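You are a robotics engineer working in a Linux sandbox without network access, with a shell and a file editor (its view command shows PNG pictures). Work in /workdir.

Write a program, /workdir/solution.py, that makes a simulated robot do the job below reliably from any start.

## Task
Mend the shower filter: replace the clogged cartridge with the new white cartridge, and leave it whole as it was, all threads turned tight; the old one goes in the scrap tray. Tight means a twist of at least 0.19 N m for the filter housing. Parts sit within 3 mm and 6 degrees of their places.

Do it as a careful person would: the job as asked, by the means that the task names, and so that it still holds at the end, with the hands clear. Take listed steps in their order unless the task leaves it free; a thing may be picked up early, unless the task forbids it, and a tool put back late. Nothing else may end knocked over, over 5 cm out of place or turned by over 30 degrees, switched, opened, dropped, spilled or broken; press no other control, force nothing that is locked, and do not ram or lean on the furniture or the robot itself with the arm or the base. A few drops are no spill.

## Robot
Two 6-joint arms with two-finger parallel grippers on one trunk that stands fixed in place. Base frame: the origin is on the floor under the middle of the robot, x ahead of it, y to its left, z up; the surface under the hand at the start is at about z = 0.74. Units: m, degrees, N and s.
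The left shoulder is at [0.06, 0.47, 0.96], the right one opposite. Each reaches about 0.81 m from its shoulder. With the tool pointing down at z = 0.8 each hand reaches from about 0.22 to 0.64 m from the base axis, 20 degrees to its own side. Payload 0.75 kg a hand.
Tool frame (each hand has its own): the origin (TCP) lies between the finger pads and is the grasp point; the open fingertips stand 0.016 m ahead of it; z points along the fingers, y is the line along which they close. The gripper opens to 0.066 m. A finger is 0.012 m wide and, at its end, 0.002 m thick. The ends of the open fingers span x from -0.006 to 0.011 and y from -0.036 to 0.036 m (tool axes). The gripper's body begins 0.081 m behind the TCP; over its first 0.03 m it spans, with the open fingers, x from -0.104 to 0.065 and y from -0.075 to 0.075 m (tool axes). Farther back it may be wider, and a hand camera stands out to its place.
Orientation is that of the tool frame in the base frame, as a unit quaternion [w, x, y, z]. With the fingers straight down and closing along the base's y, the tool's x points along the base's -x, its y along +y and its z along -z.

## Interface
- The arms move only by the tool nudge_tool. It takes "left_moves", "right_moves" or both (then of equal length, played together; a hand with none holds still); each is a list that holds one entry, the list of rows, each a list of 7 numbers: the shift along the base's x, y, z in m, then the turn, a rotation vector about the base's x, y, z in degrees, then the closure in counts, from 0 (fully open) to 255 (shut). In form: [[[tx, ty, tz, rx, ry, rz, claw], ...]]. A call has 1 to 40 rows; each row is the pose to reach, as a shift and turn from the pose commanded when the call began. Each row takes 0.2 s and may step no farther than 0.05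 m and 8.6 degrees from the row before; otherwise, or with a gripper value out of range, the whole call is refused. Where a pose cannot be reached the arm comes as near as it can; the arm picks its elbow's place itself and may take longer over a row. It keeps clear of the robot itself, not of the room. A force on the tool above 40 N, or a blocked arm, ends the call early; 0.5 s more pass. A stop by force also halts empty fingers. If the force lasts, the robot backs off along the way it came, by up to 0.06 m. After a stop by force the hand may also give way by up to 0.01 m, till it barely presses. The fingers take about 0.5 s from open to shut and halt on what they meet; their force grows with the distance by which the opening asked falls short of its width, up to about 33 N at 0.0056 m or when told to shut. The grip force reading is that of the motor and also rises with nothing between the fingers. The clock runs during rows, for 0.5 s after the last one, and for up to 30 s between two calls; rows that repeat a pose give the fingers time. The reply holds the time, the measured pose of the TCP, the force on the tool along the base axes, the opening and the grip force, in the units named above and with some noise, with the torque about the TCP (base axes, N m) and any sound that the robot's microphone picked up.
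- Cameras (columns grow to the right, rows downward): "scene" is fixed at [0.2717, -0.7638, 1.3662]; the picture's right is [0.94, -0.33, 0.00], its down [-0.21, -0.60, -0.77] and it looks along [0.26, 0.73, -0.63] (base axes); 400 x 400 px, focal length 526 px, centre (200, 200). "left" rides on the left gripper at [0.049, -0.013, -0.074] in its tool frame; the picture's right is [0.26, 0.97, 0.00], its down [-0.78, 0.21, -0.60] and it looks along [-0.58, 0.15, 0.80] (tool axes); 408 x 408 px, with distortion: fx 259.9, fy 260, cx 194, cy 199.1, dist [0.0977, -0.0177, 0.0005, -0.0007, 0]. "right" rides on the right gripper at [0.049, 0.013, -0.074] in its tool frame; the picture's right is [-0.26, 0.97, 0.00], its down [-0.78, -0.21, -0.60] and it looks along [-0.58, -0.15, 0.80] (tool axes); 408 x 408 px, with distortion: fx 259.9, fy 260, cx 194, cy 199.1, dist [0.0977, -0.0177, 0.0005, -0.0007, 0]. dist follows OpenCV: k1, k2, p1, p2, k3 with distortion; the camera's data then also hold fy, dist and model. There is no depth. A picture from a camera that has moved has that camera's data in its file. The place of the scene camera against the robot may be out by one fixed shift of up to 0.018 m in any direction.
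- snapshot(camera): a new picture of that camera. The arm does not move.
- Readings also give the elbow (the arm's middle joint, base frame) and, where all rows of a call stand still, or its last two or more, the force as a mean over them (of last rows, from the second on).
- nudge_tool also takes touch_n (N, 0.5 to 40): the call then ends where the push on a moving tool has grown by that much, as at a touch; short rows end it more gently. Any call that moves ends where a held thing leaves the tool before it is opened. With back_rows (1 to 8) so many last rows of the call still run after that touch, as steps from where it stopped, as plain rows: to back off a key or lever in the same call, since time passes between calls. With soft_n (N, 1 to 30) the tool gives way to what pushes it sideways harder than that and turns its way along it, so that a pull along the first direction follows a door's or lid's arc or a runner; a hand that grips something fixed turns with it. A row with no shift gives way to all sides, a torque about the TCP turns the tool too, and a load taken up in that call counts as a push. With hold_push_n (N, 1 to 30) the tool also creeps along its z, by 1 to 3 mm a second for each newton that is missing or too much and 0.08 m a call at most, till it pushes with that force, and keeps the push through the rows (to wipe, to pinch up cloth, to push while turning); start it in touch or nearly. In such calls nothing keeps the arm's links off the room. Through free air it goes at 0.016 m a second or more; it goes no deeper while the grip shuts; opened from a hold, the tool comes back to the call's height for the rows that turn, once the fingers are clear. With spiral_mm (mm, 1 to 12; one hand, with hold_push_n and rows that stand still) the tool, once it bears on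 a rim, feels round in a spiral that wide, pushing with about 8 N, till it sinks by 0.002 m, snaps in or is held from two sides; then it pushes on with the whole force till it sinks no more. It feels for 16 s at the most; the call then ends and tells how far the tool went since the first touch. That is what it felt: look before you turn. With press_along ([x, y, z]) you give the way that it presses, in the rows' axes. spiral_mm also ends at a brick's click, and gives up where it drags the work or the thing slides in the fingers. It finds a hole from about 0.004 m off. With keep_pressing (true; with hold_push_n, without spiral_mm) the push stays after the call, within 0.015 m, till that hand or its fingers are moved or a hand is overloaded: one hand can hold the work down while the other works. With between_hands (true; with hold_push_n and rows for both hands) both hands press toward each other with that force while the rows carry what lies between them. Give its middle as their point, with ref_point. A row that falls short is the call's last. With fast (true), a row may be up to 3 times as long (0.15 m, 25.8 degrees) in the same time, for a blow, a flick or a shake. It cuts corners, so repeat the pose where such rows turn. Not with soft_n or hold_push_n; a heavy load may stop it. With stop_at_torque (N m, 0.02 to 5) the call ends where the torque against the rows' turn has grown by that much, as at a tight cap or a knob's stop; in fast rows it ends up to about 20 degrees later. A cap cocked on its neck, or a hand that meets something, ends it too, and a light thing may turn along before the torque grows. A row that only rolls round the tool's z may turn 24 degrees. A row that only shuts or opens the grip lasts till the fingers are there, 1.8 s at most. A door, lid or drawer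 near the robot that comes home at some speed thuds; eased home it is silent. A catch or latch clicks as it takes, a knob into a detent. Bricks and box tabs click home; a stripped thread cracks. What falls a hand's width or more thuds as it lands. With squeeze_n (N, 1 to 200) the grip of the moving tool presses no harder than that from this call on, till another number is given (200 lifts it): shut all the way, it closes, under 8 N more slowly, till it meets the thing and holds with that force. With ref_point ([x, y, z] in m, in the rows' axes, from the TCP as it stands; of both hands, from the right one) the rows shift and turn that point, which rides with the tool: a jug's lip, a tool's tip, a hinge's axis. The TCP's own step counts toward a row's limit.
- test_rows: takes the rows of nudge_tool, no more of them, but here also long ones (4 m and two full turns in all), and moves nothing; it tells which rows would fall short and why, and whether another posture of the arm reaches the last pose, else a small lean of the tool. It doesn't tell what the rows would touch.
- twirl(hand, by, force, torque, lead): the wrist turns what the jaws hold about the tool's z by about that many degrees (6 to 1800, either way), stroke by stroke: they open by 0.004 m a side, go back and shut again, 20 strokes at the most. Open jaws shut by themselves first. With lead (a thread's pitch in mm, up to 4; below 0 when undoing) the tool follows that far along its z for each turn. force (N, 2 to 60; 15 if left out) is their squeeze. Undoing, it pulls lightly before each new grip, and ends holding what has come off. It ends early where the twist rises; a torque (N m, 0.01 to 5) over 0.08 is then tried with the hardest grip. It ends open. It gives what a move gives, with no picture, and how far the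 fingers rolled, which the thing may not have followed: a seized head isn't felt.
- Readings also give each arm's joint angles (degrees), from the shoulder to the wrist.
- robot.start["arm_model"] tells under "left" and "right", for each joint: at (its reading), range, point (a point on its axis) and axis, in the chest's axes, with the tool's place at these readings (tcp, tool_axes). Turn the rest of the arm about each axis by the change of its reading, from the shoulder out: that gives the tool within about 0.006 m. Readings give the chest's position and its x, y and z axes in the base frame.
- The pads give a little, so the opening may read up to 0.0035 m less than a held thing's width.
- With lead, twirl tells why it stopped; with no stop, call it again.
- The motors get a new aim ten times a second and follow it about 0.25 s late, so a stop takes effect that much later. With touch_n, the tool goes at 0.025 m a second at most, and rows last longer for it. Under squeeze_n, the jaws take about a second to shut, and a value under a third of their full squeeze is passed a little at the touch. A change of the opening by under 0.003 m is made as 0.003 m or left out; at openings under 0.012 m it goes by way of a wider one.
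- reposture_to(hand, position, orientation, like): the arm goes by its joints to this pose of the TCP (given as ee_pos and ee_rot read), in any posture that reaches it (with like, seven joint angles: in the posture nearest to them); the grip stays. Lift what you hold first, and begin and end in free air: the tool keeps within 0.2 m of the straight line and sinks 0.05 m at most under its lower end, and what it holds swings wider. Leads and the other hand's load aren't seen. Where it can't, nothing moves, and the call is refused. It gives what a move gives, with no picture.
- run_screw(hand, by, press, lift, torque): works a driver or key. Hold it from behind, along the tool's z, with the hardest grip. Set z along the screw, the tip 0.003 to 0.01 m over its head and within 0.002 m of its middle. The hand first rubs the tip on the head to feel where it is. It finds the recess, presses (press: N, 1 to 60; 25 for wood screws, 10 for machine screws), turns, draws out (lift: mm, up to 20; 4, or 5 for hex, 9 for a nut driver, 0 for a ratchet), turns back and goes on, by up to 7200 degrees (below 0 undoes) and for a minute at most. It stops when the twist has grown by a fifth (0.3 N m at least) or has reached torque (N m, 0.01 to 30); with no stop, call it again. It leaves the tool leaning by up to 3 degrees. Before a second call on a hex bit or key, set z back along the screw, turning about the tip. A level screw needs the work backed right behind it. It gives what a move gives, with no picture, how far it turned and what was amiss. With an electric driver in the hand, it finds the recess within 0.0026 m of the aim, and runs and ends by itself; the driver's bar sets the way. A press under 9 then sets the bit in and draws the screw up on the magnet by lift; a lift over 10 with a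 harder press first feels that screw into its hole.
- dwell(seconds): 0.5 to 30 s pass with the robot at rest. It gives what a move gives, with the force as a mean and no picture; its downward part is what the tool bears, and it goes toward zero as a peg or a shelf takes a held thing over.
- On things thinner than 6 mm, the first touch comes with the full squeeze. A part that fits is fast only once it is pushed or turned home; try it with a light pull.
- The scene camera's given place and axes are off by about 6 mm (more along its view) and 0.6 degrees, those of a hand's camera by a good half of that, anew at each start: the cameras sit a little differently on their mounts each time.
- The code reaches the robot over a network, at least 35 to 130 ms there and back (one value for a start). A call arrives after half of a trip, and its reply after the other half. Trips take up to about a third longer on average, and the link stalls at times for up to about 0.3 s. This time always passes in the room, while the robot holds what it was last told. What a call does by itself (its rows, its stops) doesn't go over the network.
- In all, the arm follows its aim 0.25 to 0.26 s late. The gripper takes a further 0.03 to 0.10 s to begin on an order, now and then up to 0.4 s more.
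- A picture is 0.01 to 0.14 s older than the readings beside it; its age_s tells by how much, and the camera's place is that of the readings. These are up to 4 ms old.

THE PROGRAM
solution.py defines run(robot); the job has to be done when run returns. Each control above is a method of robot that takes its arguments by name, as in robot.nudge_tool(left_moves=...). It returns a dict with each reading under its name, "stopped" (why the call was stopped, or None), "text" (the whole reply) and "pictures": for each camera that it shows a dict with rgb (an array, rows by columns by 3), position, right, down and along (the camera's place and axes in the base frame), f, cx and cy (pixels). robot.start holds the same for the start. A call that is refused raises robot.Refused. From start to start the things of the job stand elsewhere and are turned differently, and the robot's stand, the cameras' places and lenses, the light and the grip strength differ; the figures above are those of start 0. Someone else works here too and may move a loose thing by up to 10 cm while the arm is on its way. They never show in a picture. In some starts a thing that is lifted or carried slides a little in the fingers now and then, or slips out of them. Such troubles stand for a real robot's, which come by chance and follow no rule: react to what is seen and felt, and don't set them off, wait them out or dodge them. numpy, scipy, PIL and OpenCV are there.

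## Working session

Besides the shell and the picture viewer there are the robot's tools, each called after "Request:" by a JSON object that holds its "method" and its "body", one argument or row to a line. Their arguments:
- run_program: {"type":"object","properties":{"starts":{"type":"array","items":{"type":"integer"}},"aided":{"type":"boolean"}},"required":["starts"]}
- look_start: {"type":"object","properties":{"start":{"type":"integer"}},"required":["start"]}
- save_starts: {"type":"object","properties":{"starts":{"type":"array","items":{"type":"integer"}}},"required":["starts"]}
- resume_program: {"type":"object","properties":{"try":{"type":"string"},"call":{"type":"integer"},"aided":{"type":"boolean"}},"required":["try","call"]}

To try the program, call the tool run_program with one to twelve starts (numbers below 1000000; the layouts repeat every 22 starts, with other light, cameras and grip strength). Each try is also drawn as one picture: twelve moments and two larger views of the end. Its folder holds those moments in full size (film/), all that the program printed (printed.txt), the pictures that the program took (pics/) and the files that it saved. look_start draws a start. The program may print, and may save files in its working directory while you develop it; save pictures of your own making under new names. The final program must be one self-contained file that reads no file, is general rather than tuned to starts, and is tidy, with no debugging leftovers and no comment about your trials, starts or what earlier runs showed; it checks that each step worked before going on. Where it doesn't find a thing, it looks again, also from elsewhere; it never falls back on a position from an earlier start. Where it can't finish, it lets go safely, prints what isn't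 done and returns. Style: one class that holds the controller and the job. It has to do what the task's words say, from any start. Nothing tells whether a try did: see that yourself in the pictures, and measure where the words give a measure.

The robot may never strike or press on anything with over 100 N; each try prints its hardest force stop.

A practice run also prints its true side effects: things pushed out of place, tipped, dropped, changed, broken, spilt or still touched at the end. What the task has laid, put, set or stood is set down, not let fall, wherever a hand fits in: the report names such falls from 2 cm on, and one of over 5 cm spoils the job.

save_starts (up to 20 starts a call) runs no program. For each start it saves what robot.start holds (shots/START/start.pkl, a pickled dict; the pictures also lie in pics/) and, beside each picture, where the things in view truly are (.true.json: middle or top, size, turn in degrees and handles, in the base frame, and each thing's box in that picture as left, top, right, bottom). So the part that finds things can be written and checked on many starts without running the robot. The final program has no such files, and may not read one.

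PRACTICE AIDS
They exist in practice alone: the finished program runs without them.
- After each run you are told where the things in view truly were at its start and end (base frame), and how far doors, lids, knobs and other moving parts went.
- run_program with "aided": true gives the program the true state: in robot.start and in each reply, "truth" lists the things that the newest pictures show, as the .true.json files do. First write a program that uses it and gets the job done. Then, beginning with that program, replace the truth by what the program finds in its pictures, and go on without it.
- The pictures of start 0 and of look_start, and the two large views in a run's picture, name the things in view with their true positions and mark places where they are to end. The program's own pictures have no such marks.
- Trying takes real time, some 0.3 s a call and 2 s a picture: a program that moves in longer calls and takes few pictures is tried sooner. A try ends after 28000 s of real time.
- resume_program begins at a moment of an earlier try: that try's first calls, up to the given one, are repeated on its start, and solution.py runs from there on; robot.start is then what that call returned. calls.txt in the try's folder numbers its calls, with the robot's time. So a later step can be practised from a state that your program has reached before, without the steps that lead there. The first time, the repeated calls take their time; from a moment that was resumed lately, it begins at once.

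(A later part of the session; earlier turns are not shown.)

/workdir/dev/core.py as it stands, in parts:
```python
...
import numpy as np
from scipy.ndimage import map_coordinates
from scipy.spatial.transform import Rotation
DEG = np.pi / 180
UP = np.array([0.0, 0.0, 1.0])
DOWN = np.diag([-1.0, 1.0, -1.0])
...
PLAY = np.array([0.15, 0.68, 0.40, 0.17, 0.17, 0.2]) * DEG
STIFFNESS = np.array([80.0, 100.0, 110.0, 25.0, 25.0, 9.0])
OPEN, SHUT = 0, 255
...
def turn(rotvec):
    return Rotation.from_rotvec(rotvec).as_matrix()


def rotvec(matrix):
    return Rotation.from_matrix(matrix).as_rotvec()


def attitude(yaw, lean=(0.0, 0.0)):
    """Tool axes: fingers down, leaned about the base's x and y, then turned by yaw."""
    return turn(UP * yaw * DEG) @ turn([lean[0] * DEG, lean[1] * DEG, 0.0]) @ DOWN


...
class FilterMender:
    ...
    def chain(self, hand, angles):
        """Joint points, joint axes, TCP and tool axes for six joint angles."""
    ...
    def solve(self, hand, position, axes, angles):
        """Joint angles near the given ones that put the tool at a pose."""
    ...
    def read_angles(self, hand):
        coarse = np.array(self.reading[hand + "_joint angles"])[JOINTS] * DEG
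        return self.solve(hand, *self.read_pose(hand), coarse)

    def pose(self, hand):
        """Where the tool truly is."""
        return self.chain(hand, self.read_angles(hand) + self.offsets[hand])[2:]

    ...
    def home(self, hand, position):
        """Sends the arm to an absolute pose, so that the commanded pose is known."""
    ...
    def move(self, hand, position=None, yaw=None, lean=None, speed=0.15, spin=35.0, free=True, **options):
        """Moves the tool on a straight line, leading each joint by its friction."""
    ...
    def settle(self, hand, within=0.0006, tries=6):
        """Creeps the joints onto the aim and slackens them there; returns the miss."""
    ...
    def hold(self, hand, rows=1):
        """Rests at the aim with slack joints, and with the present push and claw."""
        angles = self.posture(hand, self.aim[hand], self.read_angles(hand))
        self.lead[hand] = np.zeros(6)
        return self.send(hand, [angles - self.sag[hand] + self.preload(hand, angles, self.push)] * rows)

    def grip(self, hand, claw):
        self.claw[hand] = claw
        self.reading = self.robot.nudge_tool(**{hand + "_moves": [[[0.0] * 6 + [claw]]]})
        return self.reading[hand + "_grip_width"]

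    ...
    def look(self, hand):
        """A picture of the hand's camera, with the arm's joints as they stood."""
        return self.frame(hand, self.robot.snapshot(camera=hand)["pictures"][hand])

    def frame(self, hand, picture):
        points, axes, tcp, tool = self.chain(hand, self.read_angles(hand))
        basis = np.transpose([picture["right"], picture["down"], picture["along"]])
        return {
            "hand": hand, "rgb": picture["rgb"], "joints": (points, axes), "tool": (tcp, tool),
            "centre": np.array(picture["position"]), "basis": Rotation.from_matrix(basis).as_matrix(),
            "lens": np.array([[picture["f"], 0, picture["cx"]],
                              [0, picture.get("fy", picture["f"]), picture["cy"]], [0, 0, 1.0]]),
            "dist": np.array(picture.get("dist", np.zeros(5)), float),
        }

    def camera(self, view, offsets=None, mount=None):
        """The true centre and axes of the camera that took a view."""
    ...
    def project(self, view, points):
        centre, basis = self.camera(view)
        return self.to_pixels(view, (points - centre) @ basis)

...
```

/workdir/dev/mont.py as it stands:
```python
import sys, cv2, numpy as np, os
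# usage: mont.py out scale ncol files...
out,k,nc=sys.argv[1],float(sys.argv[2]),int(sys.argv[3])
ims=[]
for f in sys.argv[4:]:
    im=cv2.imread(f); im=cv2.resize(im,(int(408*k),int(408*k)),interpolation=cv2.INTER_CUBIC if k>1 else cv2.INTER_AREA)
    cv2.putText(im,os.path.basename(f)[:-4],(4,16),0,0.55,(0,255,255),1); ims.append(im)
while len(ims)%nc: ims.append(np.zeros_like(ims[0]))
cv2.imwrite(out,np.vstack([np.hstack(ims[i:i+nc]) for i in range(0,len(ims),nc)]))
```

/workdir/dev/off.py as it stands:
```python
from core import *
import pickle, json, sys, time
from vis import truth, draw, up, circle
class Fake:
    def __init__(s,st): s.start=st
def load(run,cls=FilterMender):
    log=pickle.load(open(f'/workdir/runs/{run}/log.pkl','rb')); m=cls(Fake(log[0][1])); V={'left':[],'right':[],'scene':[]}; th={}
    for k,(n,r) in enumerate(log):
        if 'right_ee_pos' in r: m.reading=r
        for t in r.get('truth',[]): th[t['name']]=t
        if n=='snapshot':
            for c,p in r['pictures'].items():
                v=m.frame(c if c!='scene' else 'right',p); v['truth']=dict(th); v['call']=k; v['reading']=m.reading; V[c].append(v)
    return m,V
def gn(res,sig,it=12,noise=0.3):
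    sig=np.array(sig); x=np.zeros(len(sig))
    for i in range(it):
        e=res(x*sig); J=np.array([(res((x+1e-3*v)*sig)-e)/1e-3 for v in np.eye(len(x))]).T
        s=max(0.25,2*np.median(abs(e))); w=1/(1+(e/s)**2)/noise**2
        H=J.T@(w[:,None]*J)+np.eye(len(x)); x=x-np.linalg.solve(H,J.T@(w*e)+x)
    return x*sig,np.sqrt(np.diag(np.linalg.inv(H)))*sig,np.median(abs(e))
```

View /workdir/dev/v.png

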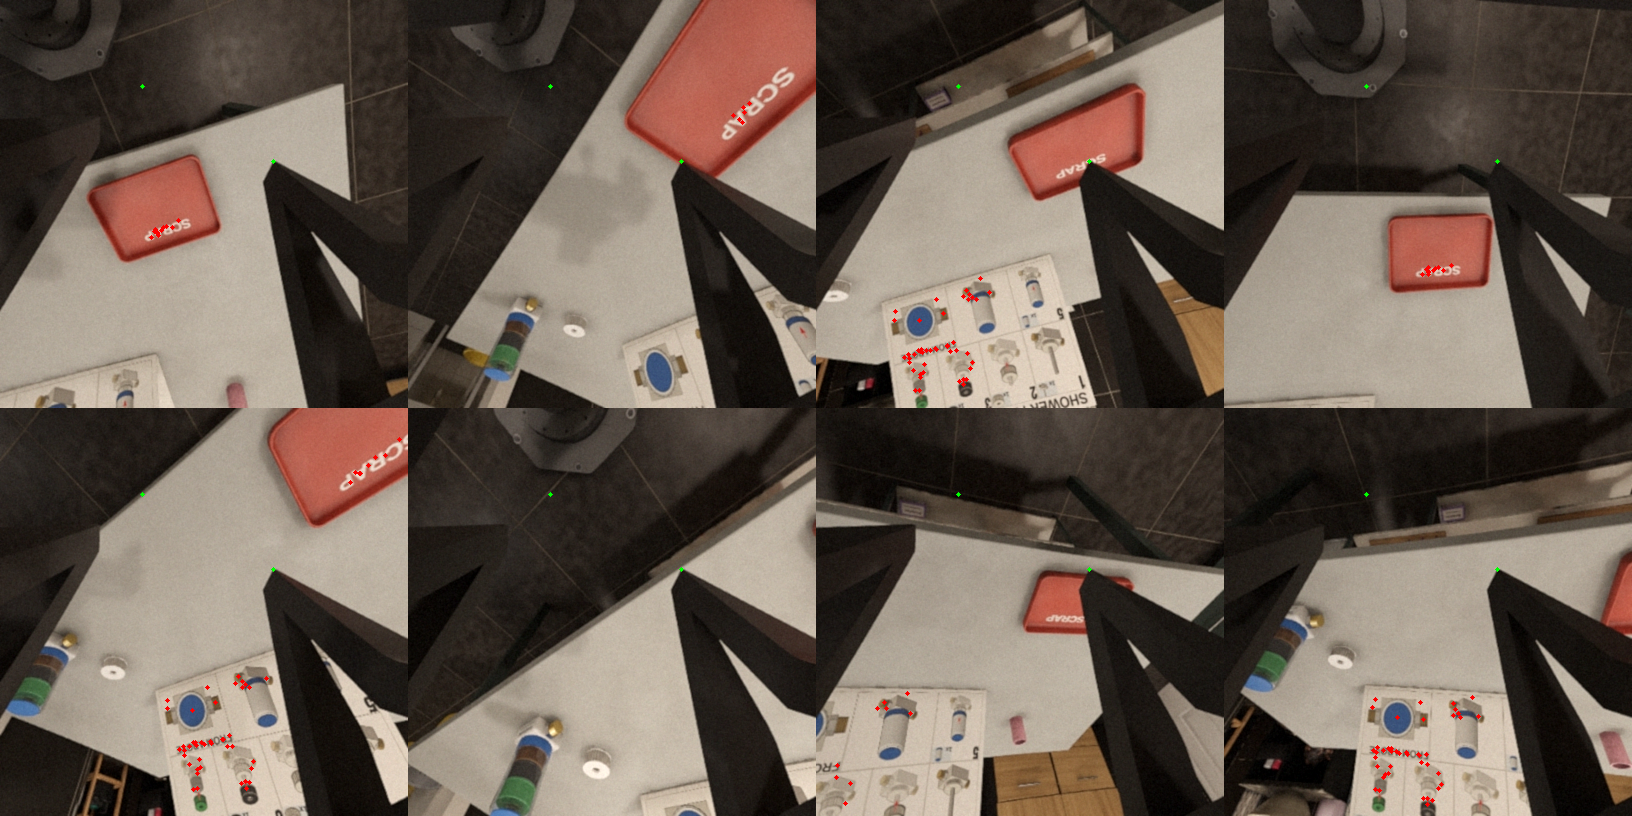

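```bash
cd /workdir/dev && cat >> core.py <<'E'

    # Seeing

    def sample(self, view, image, points):
        """An image's values where points of the room appear in a view; NaN outside the picture."""
        pixels = self.project(view, points.reshape(-1, 3)).reshape(*points.shape[:2], 2).astype(np.float32)
        return cv2.remap(image, pixels, None, cv2.INTER_LINEAR, borderValue=(np.nan,) * 4)

    def rim_edges(self, view, centre, radius, reach):
        """Along spokes of a level circle: direction, radial miss of the sharpest edge, and its parallax."""
        angles = np.arange(0, 360, 5) * DEG
        spokes = np.c_[np.cos(angles), np.sin(angles), 0 * angles]
        steps = np.linspace(-reach, reach, 41)
        colours = self.sample(view, view["soft"], centre + spokes[:, None] * (radius + steps)[:, None])
        slope = np.linalg.norm(np.gradient(colours, steps, axis=1), axis=2)
        slope = gaussian_filter1d(np.nan_to_num(slope), 2.0, axis=1)
        best = slope.argmax(axis=1).clip(1, 39)
        before, peak, after = (slope[np.arange(len(best)), best + k] for k in (-1, 0, 1))
        miss = steps[best] + reach / 40 * (before - after) / np.minimum(before + after - 2 * peak, -1e-6)
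        sight = centre + spokes * radius - self.camera(view)[0]
        pixel = np.linalg.norm(sight, axis=1) / view["lens"][0, 0]
        good = np.isfinite(colours).all(axis=(1, 2)) & (peak >= np.maximum(before, after)) & (peak * pixel > 5)
        parallax = -(spokes * sight).sum(axis=1) / sight[:, 2]
        return np.c_[spokes[:, :2], parallax, np.ones(len(best)), miss, pixel][good]

    def fit_rim(self, views, centre, radius, reach=0.005, give=0.002, rgive=0.0002):
        """Refines a level circle on its edges; returns the centre and the share of the rim that fits."""
        scale, change = np.array([0.02, 0.02, give, rgive]), np.zeros(4)
        for width in np.array([1.0, 0.7, 0.5, 0.5]) * reach:
            edges = np.concatenate([self.rim_edges(view, centre + change[:3], radius + change[3], width)
                                    for view in views])
            slope, miss, pixel = edges[:, :4], edges[:, 4] + edges[:, :4] @ change, edges[:, 5]
            for tolerance in (4.0, 2.0, 1.0, 0.7, 0.5, 0.5):
                weight = 0.25 / pixel ** 2 / (1 + ((miss - slope @ change) / (tolerance * pixel)) ** 2) ** 2
                change = np.linalg.solve(slope.T @ (weight[:, None] * slope) + np.diag(scale ** -2.0),
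                                         slope.T @ (weight * miss))
        self.dr = change[3]
        return centre + change[:3], (np.abs(miss - slope @ change) < 0.8 * pixel).sum() / (72 * len(views))
E
sed -i 's/from scipy.ndimage import map_coordinates/from scipy.ndimage import gaussian_filter1d/; s|"hand": hand, "rgb": picture\["rgb"\], |"soft": cv2.GaussianBlur(picture["rgb"].astype(np.float32), (0, 0), 0.7),\n            "hand": hand, "rgb": picture["rgb"], |' core.py
cat >> off.py <<'E'
SH={'right':np.array([.06,-.47,0]),'left':np.array([.06,.47,0])}
def loadc(run):
    m,V=load(run); c=pickle.load(open('/workdir/dev/cal.pkl','rb'))[run]; m.mount,m.offsets=c[:2]; m.leaf=c[2] if len(c)>2 else None
    return m,V
def top(th,name):
    t=th[name]; return np.r_[t['centre'][:2],t['foot_top_z'][1]]
def polar(p,h='right'):
    d=p-SH[h]; return np.array([np.hypot(*d[:2])*1000,np.degrees(np.arctan2(d[1],d[0])),p[2]*1000])
E
cat > c8.py <<'E'
from off import *
for s in range(22,33):
    m,V=loadc(f'012_start{s}'); vs=V['right']; th=vs[-1]['truth']; o=[]
    for name,r in (('filter housing',.0242),('white cartridge',.0235)):
        c0=top(th,name); best=None
        for g in np.arange(-3,3.1,.5):
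            c=SH['right']+turn(UP*g*DEG)@(c0-SH['right'])
            c,q=m.fit_rim(vs,c,r,.005,.005,.001)
            if best is None or q>best[1]: best=c,q,m.dr
        o.append(f'{(polar(best[0])-polar(c0)).round(2)} q{best[1]:.2f} dr{best[2]*1000:.1f}')
    print(s,*o)
E
python3 c8.py
```

```text
22 [-2.44  0.07  0.22] q0.40 dr-0.3 [-2.15 -0.01  0.49] q0.62 dr0.8
23 [-2.64 -0.23 -0.9 ] q0.43 dr-0.4 [-3.45 -0.22 -0.83] q0.62 dr0.7
24 [-1.6  -0.53 -1.08] q0.66 dr-0.5 [-1.18 -0.52 -0.67] q0.60 dr0.7
25 [-1.04 -2.99 -0.05] q0.12 dr0.0 [-8.42  1.08 -3.51] q0.69 dr0.7
26 [-3.45  1.05  2.52] q0.42 dr-0.5 [-3.78  0.94  2.88] q0.62 dr0.8
27 [-2.18 -0.93 -0.59] q0.55 dr-0.5 [-3.1  -0.95  0.07] q0.48 dr0.8
28 [-2.8  -0.18 -1.39] q0.15 dr0.5 [-4.91 -0.47 -4.09] q0.60 dr0.8
29 [1.18 0.55 2.76] q0.54 dr-0.4 [2.37 0.55 2.27] q0.58 dr0.8
30 [ 1.02  1.63 -1.37] q0.33 dr-0.5 [-0.31  1.67 -1.51] q0.50 dr0.8
31 [ 4.53  0.85 -0.23] q0.67 dr-0.4 [3.68 0.87 0.07] q0.61 dr0.8
32 [-3.22 -0.1  -0.46] q0.69 dr-0.6 [-3.23 -0.1  -0.57] q0.61 dr0.8
```

```bash
cd /workdir && cat > dev/harness.py <<'E'
import pickle, numpy as np, time, traceback
np.set_printoptions(precision=4,suppress=True,linewidth=200)
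class Spy:
    def __init__(s,robot,base=0):
        s._r=robot; s.start=robot.start; s.Refused=robot.Refused; s.log=[('start',robot.start)]; s.truth={}; s._upd(robot.start); s.base=base; s.notes=[]
    def _upd(s,r):
        for t in r.get('truth',[]): s.truth[t['name']]=t
    def __getattr__(s,n):
        def f(**kw):
            r=getattr(s._r,n)(**kw); r['_kw']=kw; s.log.append((n,r)); s._upd(r)
            ex=[l for l in r['text'].split('\n') if not l.startswith(('left_','right_','chest','t:','taken')) and 'joints allow' not in l]
            if ex: s.pr('   >>',n,ex)
            return r
        return f
    def n(s): return len(s.log)-1+s.base
    def pr(s,*a):
        with open('dbg.txt','a') as f: print(s.n(),*a,file=f)
    def ts(s,*keys):
        o=[]
        for k in keys:
            for n,t in s.truth.items():
                if k in n and 'centre' in t: o.append(f"{k} {(np.array(t['centre'])*1000).round().astype(int)} y{t['yaw']:.0f} t{t['tilt']}")
        return ' | '.join(o)
    def tr(s,*keys): s.pr('    ',s.ts(*keys))
    def ck(s,m,label,**extra):
        pickle.dump((s.n(),{k:v for k,v in m.__dict__.items() if k!='robot' and not callable(v)},s.truth,extra),open(f'ck_{label}.pkl','wb')); s.pr('CHECKPOINT',label)
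    def save(s): pickle.dump(s.log,open('log.pkl','wb')); pickle.dump(s.notes,open('notes.pkl','wb'))
def resume(cls,robot,run,label):
    n,state,truth,extra=pickle.load(open(f'/workdir/runs/{run}/ck_{label}.pkl','rb'))
    spy=Spy(robot,n); spy.truth={**truth,**spy.truth}; m=cls.__new__(cls); m.__dict__.update(state); m.robot=spy
    return spy,m,extra
def show(m,h,tag='',*keys):
    from core import rotvec,attitude,DEG
    p,R=m.pose(h); a=m.aim[h]; r=m.reading
    m.robot.pr(tag,h[0],'aim',(a[:3]*1000).round(1),int(a[3]),'err',((p-a[:3])*1000).round(1),(rotvec(R@attitude(a[3],a[4:]).T)/DEG).round(1),'F',r[h+'_contact_force'],'Tz',r[h+'_ft_torque'][2],'w',r[h+'_grip_width'],m.robot.ts(*keys))
def snap(m,h,tag):
    v=m.look(h); v['truth']=dict(m.robot.truth); v['tag']=tag; v['pose']=m.pose(h); v['cal']=(m.mount[h].copy(),m.offsets[h].copy()); v['call']=m.robot.n(); v['width']=m.reading[h+'_grip_width']
    m.robot.notes.append({k:x for k,x in v.items() if k!='soft'}); return v
E
cat > solution.py <<'E'
import sys; sys.path.insert(0,'/workdir/dev')
from core import *
from harness import *
REST={"left":[0.33,0.33,1.03],"right":[0.36,-0.42,1.03]}
def run(robot):
    robot=Spy(robot,58); log=pickle.load(open('/workdir/runs/012_start22/log.pkl','rb')); robot.start={**log[0][1],**robot.start}
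    m=FilterMender(robot); h='right'
    m.mount,m.offsets,_=pickle.load(open('/workdir/dev/cal.pkl','rb'))['012_start22']
    try:
        m.home(h,REST[h])
        c=np.array([.57-.0024,-.313,.873]); az=17
        vs=[]
        for y in (az-50,az+50):
            m.move(h,c+UP*.05,y,(0,0)); m.hold(h); vs.append(snap(m,h,'disc'))
        c,q=m.fit_rim(vs,c,.0238,.005,.004); robot.pr('disc',c,q)
        m.move(h,c+UP*.03,az-140); m.settle(h)
        m.move(h,c-UP*.028,speed=.05); m.settle(h); show(m,h,'down','head','housing')
        m.grip(h,SHUT); show(m,h,'shut','head','housing'); snap(m,h,'held')
        robot.ck(m,'grip',c=c)
        for k in range(5):
            m.push=20 if k==0 else 10; m.hold(h,3); show(m,h,'press','head','housing')
            for y in ([-120,-100,-80,0,140] if k==0 else [0,140]):
                if k==0 and y==0: m.push=10
                m.move(h,yaw=az+y,free=False); show(m,h,'turn','head','housing')
            m.push=0; m.hold(h,3); show(m,h,'slack','head','housing'); snap(m,h,'slack')
            robot.ck(m,f's{k}',c=c)
            m.grip(h,OPEN); m.move(h,yaw=az-140); m.settle(h); show(m,h,'back','head','housing'); m.grip(h,SHUT); show(m,h,'shut','head','housing')
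        robot.ck(m,'end',c=c)
    finally: robot.save()
E
```

```text
(no output)
```

Request:
{"method": "resume_program", "body": {
  "try": "012_start22",
  "call": 58,
  "aided": true
}}

```text
start 22: the program ran to its end; ended at 257 s after 93 calls; force stops 0; side effects: none; picture: runs/013_start22/film.png
truly, at the start (base frame, m): filter head middle [0.57, -0.313, 0.801], turned -81.0 degrees; white cartridge middle [0.484, -0.344, 0.752], turned -78.0 degrees; black cartridge middle [0.57, -0.313, 0.819], turned -81.0 degrees; green cartridge middle [0.57, -0.313, 0.844], turned -81.0 degrees; filter housing middle [0.57, -0.313, 0.821], turned -81.0 degrees; clogged cartridge middle [0.57, -0.313, 0.794], turned -81.0 degrees; scrap top [0.454, 0.149, 0.744], turned -86.0 degrees; scrap tray middle [0.454, 0.149, 0.751], turned -86.0 degrees
truly, at the end (base frame, m): filter head middle [0.639, -0.287, 0.77], turned -78.0 degrees; white cartridge middle [0.484, -0.344, 0.752], turned -78.0 degrees; black cartridge middle [0.668, -0.281, 0.769], turned -78.0 degrees; green cartridge middle [0.693, -0.276, 0.769], turned -78.0 degrees; filter housing middle [0.661, -0.282, 0.77], turned 102.0 degrees; clogged cartridge middle [0.643, -0.286, 0.769], turned -79.0 degrees; scrap top [0.454, 0.149, 0.744], turned -86.0 degrees; leaflet middle [0.793, -0.089, 0.873], turned -79.0 degrees; scrap tray middle [0.454, 0.149, 0.751], turned -86.0 degrees
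```

```bash
cd /workdir && d=$(ls -d runs/* | tail -1); echo $d; cat $d/dbg.txt | cut -c1-230; tail -2 $d/calls.txt
```

```text
runs/013_start22
65 disc [ 0.5674 -0.3132  0.8751] 0.2986111111111111
75 down r aim [ 567.4 -313.2  847.1] -123 err [-0.  -0.3 -0.5] [-0.  -0.1 -0. ] F [4.5, 1.1, -0.2] Tz 0.01 w 0.066 head [ 570 -313  801] y-81 t0 | housing [ 570 -313  821] y-81 t0
76 shut r aim [ 567.4 -313.2  847.1] -123 err [-0.  -0.2 -0.4] [ 0.1 -0.1  0.1] F [3.4, 0.5, 0.6] Tz 0.0 w 0.0572 head [ 570 -313  802] y-81 t0 | housing [ 570 -313  821] y-81 t0
77 CHECKPOINT grip
78 press r aim [ 567.4 -313.2  847.1] -123 err [ -1.   -2.4 -11.6] [-0.3  1.1 -1.1] F [1.6, 0.3, 34.9] Tz -0.14 w 0.0572 head [ 569 -313  801] y-81 t0 | housing [ 569 -313  821] y-80 t0
79 turn r aim [ 567.4 -313.2  847.1] -103 err [ -0.5  -2.7 -12.3] [-0.2  1.  -2. ] F [8.9, 1.9, 35.1] Tz -0.25 w 0.0572 head [ 569 -313  801] y-80 t0 | housing [ 569 -313  821] y-61 t0
80 turn r aim [ 567.4 -313.2  847.1] -83 err [ -0.3  -2.8 -13.5] [-0.1  0.7 -1.2] F [10.7, 2.0, 33.7] Tz -0.13 w 0.0572 head [ 569 -313  801] y-80 t0 | housing [ 569 -313  821] y-40 t0
81 turn r aim [ 567.4 -313.2  847.1] -63 err [ -0.1  -2.7 -13.7] [-0.   0.7 -1.3] F [8.5, 1.8, 32.5] Tz -0.12 w 0.0572 head [ 568 -313  801] y-80 t0 | housing [ 568 -313  822] y-20 t0
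82 turn r aim [ 567.4 -313.2  847.1] 17 err [ -5.5   2.7 -13.8] [-0.6  1.5 -0.1] F [8.7, 4.1, 15.5] Tz -0.1 w 0.0572 head [ 561 -310  801] y-71 t0 | housing [ 561 -310  822] y61 t0
83 turn r aim [ 567.4 -313.2  847.1] 157 err [ -9.5   2.6 -14. ] [-0.6  2.4  0.1] F [-8.1, -0.8, 16.5] Tz -0.07 w 0.0572 head [ 561 -311  801] y-70 t0 | housing [ 562 -311  823] y-158 t0
84 slack r aim [ 567.4 -313.2  847.1] 157 err [ -5.8  -1.5 -12. ] [-0.4  2.   0. ] F [-3.3, -1.4, 0.9] Tz 0.01 w 0.0572 head [ 566 -315  803] y-70 t0 | housing [ 566 -315  824] y-158 t0
85 CHECKPOINT s0
94 back r aim [ 567.4 -313.2  847.1] -123 err [1.1 0.  3.3] [ 0.1 -0.  -0.1] F [-9.5, -3.2, -1.1] Tz -0.03 w 0.066 head [ 566 -315  801] y-70 t0 | housing [ 566 -315  823] y-158 t0
95 shut r aim [ 567.4 -313.2  847.1] -123 err [1.1 3.7 3.4] [ 0.2 -0.2  0.1] F [-6.3, -0.6, -0.2] Tz -0.04 w 0.0568 head [ 567 -313  802] y-70 t1 | housing [ 568 -313  823] y-159 t1
96 press r aim [ 567.4 -313.2  847.1] -123 err [ 1.7  6.2 -5.1] [ 0.1 -0.3  0.5] F [7.0, 4.3, 20.6] Tz -0.06 w 0.0558 head [ 567 -313  801] y-70 t0 | housing [ 567 -313  823] y-158 t0
97 turn r aim [ 567.4 -313.2  847.1] 17 err [ -9.4  -2.7 -15.6] [-1.1  2.5 -0.6] F [-8.9, -3.0, 19.6] Tz -0.08 w 0.0548 head [ 569 -313  802] y-70 t2 | housing [ 570 -312  824] y-19 t2
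98 turn r aim [ 567.4 -313.2  847.1] 157 err [  1.1  -4.1 -16. ] [-0.1  0.4 -1.6] F [11.1, 2.4, 11.3] Tz -0.05 w 0.0546 head [ 561 -312  802] y-63 t1 | housing [ 560 -312  825] y121 t1
99 slack r aim [ 567.4 -313.2  847.1] 157 err [ -3.2  -3.7 -15.6] [-0.6  1.4 -0.1] F [0.0, -0.8, -1.8] Tz 0.0 w 0.0546 head [ 556 -312  802] y-66 t0 | housing [ 556 -312  825] y122 t0
100 CHECKPOINT s1
109 back r aim [ 567.4 -313.2  847.1] -123 err [-0.4 -0.2  2.2] [ 0.1 -0.1 -0.1] F [-3.6, -0.4, -1.6] Tz -0.08 w 0.0656 head [ 639 -287  770] y-78 t90 | housing [ 661 -282  770] y102 t90
110 shut r aim [ 567.4 -313.2  847.1] -123 err [ 0.2 -0.1  2.1] [ 0.1 -0.3 -0.1] F [5.2, 1.2, 1.1] Tz 0.0 w 0.0 head [ 639 -287  770] y-78 t90 | housing [ 661 -282  770] y102 t90
111 press r aim [ 567.4 -313.2  847.1] -123 err [-11.1  -4.2 -27.8] [-1.2  3.4 -0. ] F [2.8, 0.8, 2.1] Tz 0.0 w 0.0 head [ 639 -287  770] y-78 t90 | housing [ 661 -282  770] y102 t90
112 turn r aim [ 567.4 -313.2  847.1] 17 err [-14.1  -4.7 -32.8] [-1.3  4.2 -0.3] F [-7.4, -3.0, 0.3] Tz -0.03 w 0.0 head [ 639 -287  770] y-78 t90 | housing [ 661 -282  770] y102 t90
113 turn r aim [ 567.4 -313.2  847.1] 157 err [-14.4  -4.4 -33.6] [-1.4  4.3 -0.4] F [-7.5, -2.5, 0.9] Tz 0.01 w 0.0 head [ 639 -287  770] y-78 t90 | housing [ 661 -282  770] y102 t90
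114 slack r aim [ 567.4 -313.2  847.1] 157 err [ -4.8  -1.5 -14.1] [-0.5  1.5 -0.2] F [1.0, 0.6, -3.9] Tz 0.05 w 0.0 head [ 639 -287  770] y-78 t90 | housing [ 661 -282  770] y102 t90
115 CHECKPOINT s2
124 back r aim [ 567.4 -313.2  847.1] -123 err [ 0.5  0.2 -0.9] [-0.  -0.1 -0.1] F [2.8, 1.1, -0.3] Tz 0.01 w 0.066 head [ 639 -287  770] y-78 t90 | housing [ 661 -282  770] y102 t90
125 shut r aim [ 567.4 -313.2  847.1] -123 err [1.3 0.6 0.9] [ 0.1 -0.  -0.1] F [-4.5, -0.7, -0.4] Tz -0.04 w 0.0 head [ 639 -287  770] y-78 t90 | housing [ 661 -282  770] y102 t90
126 press r aim [ 567.4 -313.2  847.1] -123 err [ -9.3  -2.8 -24.2] [-0.9  3.1 -0. ] F [1.0, 1.1, 2.3] Tz 0.0 w 0.0 head [ 639 -287  770] y-78 t90 | housing [ 661 -282  770] y102 t90
127 turn r aim [ 567.4 -313.2  847.1] 17 err [-13.3  -4.5 -29.5] [-1.2  4.1 -0.6] F [-9.4, -2.6, -0.2] Tz -0.02 w 0.0 head [ 639 -287  770] y-78 t90 | housing [ 661 -282  770] y102 t90
128 turn r aim [ 567.4 -313.2  847.1] 157 err [-11.7  -4.3 -30.2] [-1.2  3.8 -0.2] F [2.0, 0.7, 0.1] Tz -0.02 w 0.0 head [ 639 -287  770] y-78 t90 | housing [ 661 -282  770] y102 t90
129 slack r aim [ 567.4 -313.2  847.1] 157 err [ -4.7  -2.3 -10.4] [-0.6  1.4 -0.2] F [0.5, 0.6, -3.9] Tz 0.03 w 0.0 head [ 639 -287  770] y-78 t90 | housing [ 661 -282  770] y102 t90
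130 CHECKPOINT s3
139 back r aim [ 567.4 -313.2  847.1] -123 err [1.1 0.2 0.7] [ 0.1 -0.1  0.1] F [6.7, 1.7, 1.0] Tz 0.03 w 0.066 head [ 639 -287  770] y-78 t90 | housing [ 661 -282  770] y102 t90
140 shut r aim [ 567.4 -313.2  847.1] -123 err [1.6 1.  0.3] [ 0.1 -0.3 -0. ] F [7.0, 1.6, 1.3] Tz -0.03 w 0.0 head [ 639 -287  770] y-78 t90 | housing [ 661 -282  770] y102 t90
141 press r aim [ 567.4 -313.2  847.1] -123 err [-11.   -3.  -29.1] [-1.1  3.5 -0.2] F [0.8, 0.4, 1.2] Tz -0.03 w 0.0 head [ 639 -287  770] y-78 t90 | housing [ 661 -282  770] y102 t90
142 turn r aim [ 567.4 -313.2  847.1] 17 err [-13.4  -3.4 -32.7] [-1.2  4.1 -0.1] F [3.4, 1.6, 0.1] Tz 0.0 w 0.0 head [ 639 -287  770] y-78 t90 | housing [ 661 -282  770] y102 t90
143 turn r aim [ 567.4 -313.2  847.1] 157 err [-13.6  -4.5 -33. ] [-1.4  4.2 -0.2] F [3.6, 1.3, 0.9] Tz 0.01 w 0.0 head [ 639 -287  770] y-78 t90 | housing [ 661 -282  770] y102 t90
144 slack r aim [ 567.4 -313.2  847.1] 157 err [ -4.6  -1.7 -12.3] [-0.5  1.6 -0.1] F [2.0, 0.3, -3.1] Tz 0.02 w 0.0 head [ 639 -287  770] y-78 t90 | housing [ 661 -282  770] y102 t90
145 CHECKPOINT s4
150 back r aim [ 567.4 -313.2  847.1] -123 err [-0.3  0.   0.4] [ 0.   0.1 -0. ] F [4.5, 3.1, -0.3] Tz 0.01 w 0.066 head [ 639 -287  770] y-78 t90 | housing [ 661 -282  770] y102 t90
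151 shut r aim [ 567.4 -313.2  847.1] -123 err [-0.2 -0.4  0.6] [-0.1  0.3  0.1] F [-3.3, -0.8, -1.7] Tz 0.04 w 0.0 head [ 639 -287  770] y-78 t90 | housing [ 661 -282  770] y102 t90
151 CHECKPOINT end
150 255.5 s nudge_tool
151 256.6 s nudge_tool
```

```bash
cd /workdir && ls runs/013_start22/pics | grep png | tr '\n' ' '; python3 dev/mont.py dev/v.png 1 5 $(ls runs/013_start22/pics/*.png | tail -8 | head -5); cd dev; python3 - <<'E'
from off import *
log=pickle.load(open('/workdir/runs/013_start22/log.pkl','rb')); l0=pickle.load(open('/workdir/runs/012_start22/log.pkl','rb'))
m=FilterMender(Fake(l0[0][1])); h='right'
cmd=None
for k,(n,r) in enumerate(log):
    if n=='reposture_to': cmd=(np.array(r['_kw']['position']),DOWN)
    if n=='nudge_tool':
        row=np.array(r['_kw']['right_moves'][0][-1]); cmd=(cmd[0]+row[:3],turn(row[3:6]*DEG)@cmd[1])
        m.reading=r; q=m.read_angles(h); qc=m.solve(h,*cmd,q); P,A,tcp,_=m.chain(h,q)
        F=np.array(r['right_contact_force']); T=np.array(r['right_ft_torque']); tau=np.cross(A,tcp-P)@F+A@T
        if 74<=k+58<=103: print(k+58,r['t'],'dq',((q-qc)/DEG).round(2),'tau',tau.round(2),'gf',r['right_gripper_force'],r['right_grip_width'],(tcp*1000).round(1))
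E
```

```text
074_right.png 078_right.png 093_right.png 103_right.png 122_right.png 140_right.png 158_right.png 175_right.png 74 93.3 dq [ 0.01  0.36  0.06 -0.01 -0.03 -0.13] tau [ 0.43 -1.17 -1.    0.24 -0.19  0.02] gf 0.0 0.066 [ 571.4 -311.2  853. ]
75 94.5 dq [ 0.02  1.    0.62 -0.18 -0.28  0.12] tau [-0.14 -0.2  -1.09 -0.11 -0.71 -0.01] gf 0.1 0.066 [ 569.3 -312.3  846.2]
76 96.0 dq [-0.02  0.94  0.73 -0.04 -0.41 -0.07] tau [-0.28 -0.81 -1.28 -0.35 -0.79 -0.  ] gf 31.4 0.0572 [ 569.3 -312.2  846.3]
78 97.5 dq [-0.2  -3.72 -2.71 -0.07 -0.32  0.94] tau [ -0.24 -19.15 -10.67   0.04  -0.63   0.14] gf 31.9 0.0572 [ 568.3 -314.4  835. ]
79 99.1 dq [-0.27 -3.7  -2.61 -0.   -0.59  1.69] tau [ -0.66 -19.87 -12.64  -0.06  -1.8    0.25] gf 31.5 0.0572 [ 568.8 -314.7  834.3]
80 100.7 dq [-0.32 -3.76 -2.25  0.07 -1.14  0.85] tau [ -0.77 -19.52 -12.95  -0.03  -2.33   0.13] gf 31.8 0.0572 [ 569.  -314.8  833.1]
81 102.3 dq [-0.32 -3.72 -2.28  0.09 -1.18  0.99] tau [ -0.52 -18.71 -12.06   0.03  -2.01   0.12] gf 32.0 0.0572 [ 569.2 -314.7  832.9]
82 105.7 dq [ 0.51 -0.71 -0.7  -0.2  -0.28  0.69] tau [ 0.57 -9.15 -6.92  0.08 -1.58  0.11] gf 31.4 0.0572 [ 563.8 -309.3  832.8]
83 110.9 dq [ 0.54 -0.93 -0.23  0.07  0.24  0.39] tau [ 0.83 -7.87 -2.34  0.18  1.48  0.08] gf 31.0 0.0572 [ 559.8 -309.4  832.6]
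84 112.1 dq [-0.02  2.13  0.79  0.09  0.27 -0.06] tau [-0.18  0.15  1.   -0.07  0.89 -0.01] gf 31.9 0.0572 [ 563.5 -313.5  834.6]
86 113.2 dq [-0.04  2.09  0.72 -0.14 -0.02  0.1 ] tau [-0.27  2.11  0.89 -0.07 -0.16  0.03] gf 0.1 0.066 [ 565.2 -314.   835.3]
87 118.8 dq [ 0.01  1.87  0.3  -0.03  0.04 -0.28] tau [-0.12  0.05 -1.43 -0.12 -1.12 -0.04] gf 0.1 0.066 [ 567.3 -312.5  839.4]
88 123.0 dq [-0.01  1.78  0.34 -0.03 -0.04 -0.36] tau [-0.01  0.74 -0.5  -0.02 -0.91 -0.04] gf 0.0 0.066 [ 567.6 -312.6  840. ]
89 124.2 dq [-0.05  1.57  0.57  0.07 -0.34  0.04] tau [ 0.15 -0.57 -2.86 -0.   -2.08 -0.01] gf 0.1 0.066 [ 568.3 -312.4  841.8]
90 125.4 dq [-0.03  1.15  0.66 -0.06 -0.31 -0.13] tau [ 0.13 -0.27 -2.36  0.01 -1.87 -0.03] gf 0.0 0.066 [ 569.7 -312.8  849.5]
91 126.6 dq [-0.06  1.18  0.8   0.12 -0.11  0.01] tau [ 0.2   0.74  0.58  0.05  0.05 -0.01] gf 0.2 0.066 [ 568.7 -312.3  849.6]
92 127.8 dq [-0.11  0.79  0.85 -0.09 -0.18 -0.18] tau [ 0.01 -0.12 -0.95 -0.02 -0.65 -0.03] gf 0.1 0.066 [ 569.7 -313.2  850. ]
93 128.9 dq [-0.08  0.78  0.66  0.15 -0.14 -0.13] tau [ 0.03  0.18  0.78 -0.1   0.55 -0.03] gf 0.0 0.066 [ 570.2 -312.   847.7]
94 130.1 dq [-0.13  0.74  0.27  0.12  0.45 -0.11] tau [-0.16  1.49  3.03  0.02  1.81  0.03] gf 0.0 0.066 [ 570.4 -312.   850. ]
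95 131.6 dq [0.23 0.8  0.13 0.17 0.3  0.09] tau [0.67 0.53 1.59 0.22 0.98 0.04] gf 32.2 0.0568 [ 570.4 -308.3  850.1]
96 132.8 dq [ 0.48 -1.35 -1.9   0.1  -0.12 -0.02] tau [  0.99 -11.8   -8.07   0.4   -1.44   0.06] gf 28.7 0.0558 [ 571.  -305.8  841.6]
97 138.6 dq [ 0.01 -1.13 -0.14 -0.16  0.92  0.65] tau [-0.2  -9.06 -2.5  -0.09  2.03  0.08] gf 31.6 0.0548 [ 559.9 -314.7  831. ]
98 143.9 dq [-0.56 -0.76 -0.8   0.12 -1.09  1.01] tau [-0.53 -7.9  -7.03 -0.03 -2.67  0.05] gf 30.7 0.0546 [ 570.4 -316.1  830.6]
99 145.1 dq [-0.32  2.25  0.69 -0.07  0.08 -0.19] tau [-0.4   0.72  0.31 -0.21 -0.22  0.  ] gf 30.9 0.0546 [ 566.1 -315.7  831. ]
101 146.2 dq [-0.25  2.18  0.7  -0.12  0.02  0.01] tau [-0.4   1.7   0.36 -0.1  -0.52  0.01] gf 0.0 0.0656 [ 566.2 -315.2  831.5]
102 151.8 dq [ 0.08  1.62  0.14  0.01  0.54 -0.33] tau [-0.14  1.3   1.61 -0.    0.68  0.01] gf 0.1 0.0656 [ 567.4 -311.1  839.5]
103 156.0 dq [ 0.04  1.6   0.18 -0.07  0.17 -0.09] tau [-0.39 -0.03 -1.65 -0.15 -1.35 -0.02] gf 0.0 0.0656 [ 568.7 -311.4  839.5]
```

View /workdir/dev/v.png

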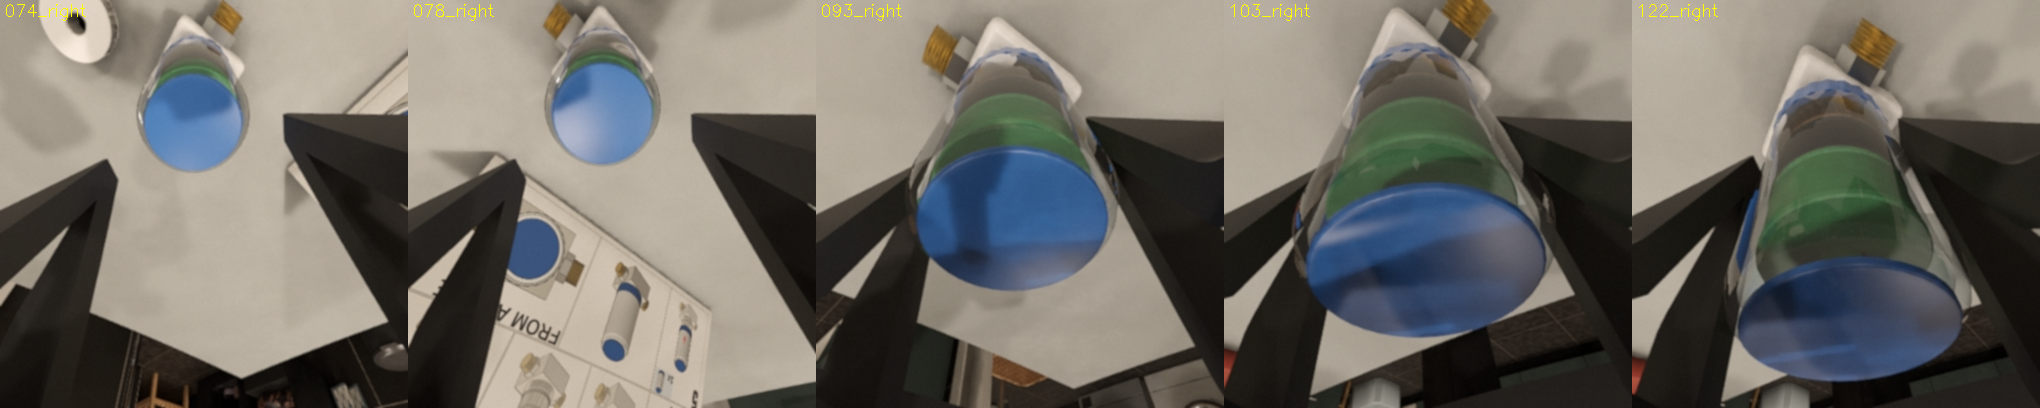

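```bash
cd /workdir
python3 - <<'E'
s=open('dev/core.py').read()
s=s.replace("STIFFNESS = np.array([80.0, 100.0, 110.0, 25.0, 25.0, 9.0])","STIFFNESS = np.array([43.0, 265.0, 227.0, 78.0, 37.0, 10.4])")
s=s.replace('''    def grip(self, hand, claw):''','''    def relax(self, hand):
        """Takes all strain out of the arm, and makes its present place the aim."""
        self.push = 0.0
        for _ in range(2):
            self.aim[hand][:3] = self.pose(hand)[0]
            self.hold(hand, 2)

    def grip(self, hand, claw):''')
open('dev/core.py','w').write(s)
E
cat > solution.py <<'E'
import sys; sys.path.insert(0,'/workdir/dev')
from core import *
from harness import *
def run(robot):
    robot,m,x=resume(FilterMender,robot,'013_start22','grip'); h='right'; c=x['c']; az=17; K=('head','housing')
    try:
        for k in range(6):
            m.aim[h][:3]=m.pose(h)[0]
            m.push=22 if k==0 else 10; m.hold(h,3); show(m,h,'press',*K)
            for y in ([-120,-100,-80,0,70,140] if k==0 else [-50,50,140]):
                if k==0 and y==0: m.push=10
                m.move(h,yaw=az+y,free=False); show(m,h,'turn',*K)
            m.relax(h); show(m,h,'slack',*K); snap(m,h,'slack')
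            robot.ck(m,f's{k}',c=c)
            m.grip(h,OPEN); show(m,h,'open',*K); m.move(h,m.aim[h][:3]+UP*.06,speed=.06); m.hold(h); vs=[snap(m,h,'disc')]
            m.move(h,yaw=az); m.hold(h); vs.append(snap(m,h,'disc'))
            m.move(h,yaw=az-140); m.settle(h); vs.append(snap(m,h,'disc'))
            c,q=m.fit_rim(vs,np.r_[m.aim[h][:2],c[2]+.001],.0238,.005,.002); robot.pr('disc',c,q)
            m.move(h,c+UP*.03); m.settle(h); m.move(h,c-UP*.028,speed=.05); m.settle(h); m.grip(h,SHUT); show(m,h,'shut',*K)
        robot.ck(m,'end',c=c)
    finally: robot.save()
E
```

```text
(no output)
```

Request:
{"method": "resume_program", "body": {
  "try": "013_start22",
  "call": 77,
  "aided": true
}}

```text
start 22: the program ran to its end; ended at 379 s after 175 calls; force stops 0; side effects: sf housing is still touched; picture: runs/014_start22/film.png
truly, at the start (base frame, m): filter head middle [0.57, -0.313, 0.801], turned -81.0 degrees; white cartridge middle [0.484, -0.344, 0.752], turned -78.0 degrees; black cartridge middle [0.57, -0.313, 0.819], turned -81.0 degrees; green cartridge middle [0.57, -0.313, 0.844], turned -81.0 degrees; filter housing middle [0.57, -0.313, 0.821], turned -81.0 degrees; clogged cartridge middle [0.57, -0.313, 0.794], turned -81.0 degrees; scrap top [0.454, 0.149, 0.744], turned -86.0 degrees; scrap tray middle [0.454, 0.149, 0.751], turned -86.0 degrees
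truly, at the end (base frame, m): filter head middle [0.566, -0.312, 0.801], turned -74.0 degrees; white cartridge middle [0.484, -0.344, 0.752], turned -78.0 degrees; black cartridge middle [0.565, -0.311, 0.819], turned -74.0 degrees; green cartridge middle [0.565, -0.311, 0.844], turned -74.0 degrees; filter housing middle [0.565, -0.312, 0.827], turned 158.0 degrees; clogged cartridge middle [0.565, -0.311, 0.794], turned -74.0 degrees; leaflet middle [0.777, -0.095, 0.873], turned -83.0 degrees; scrap tray middle [0.454, 0.149, 0.751], turned -86.0 degrees
```

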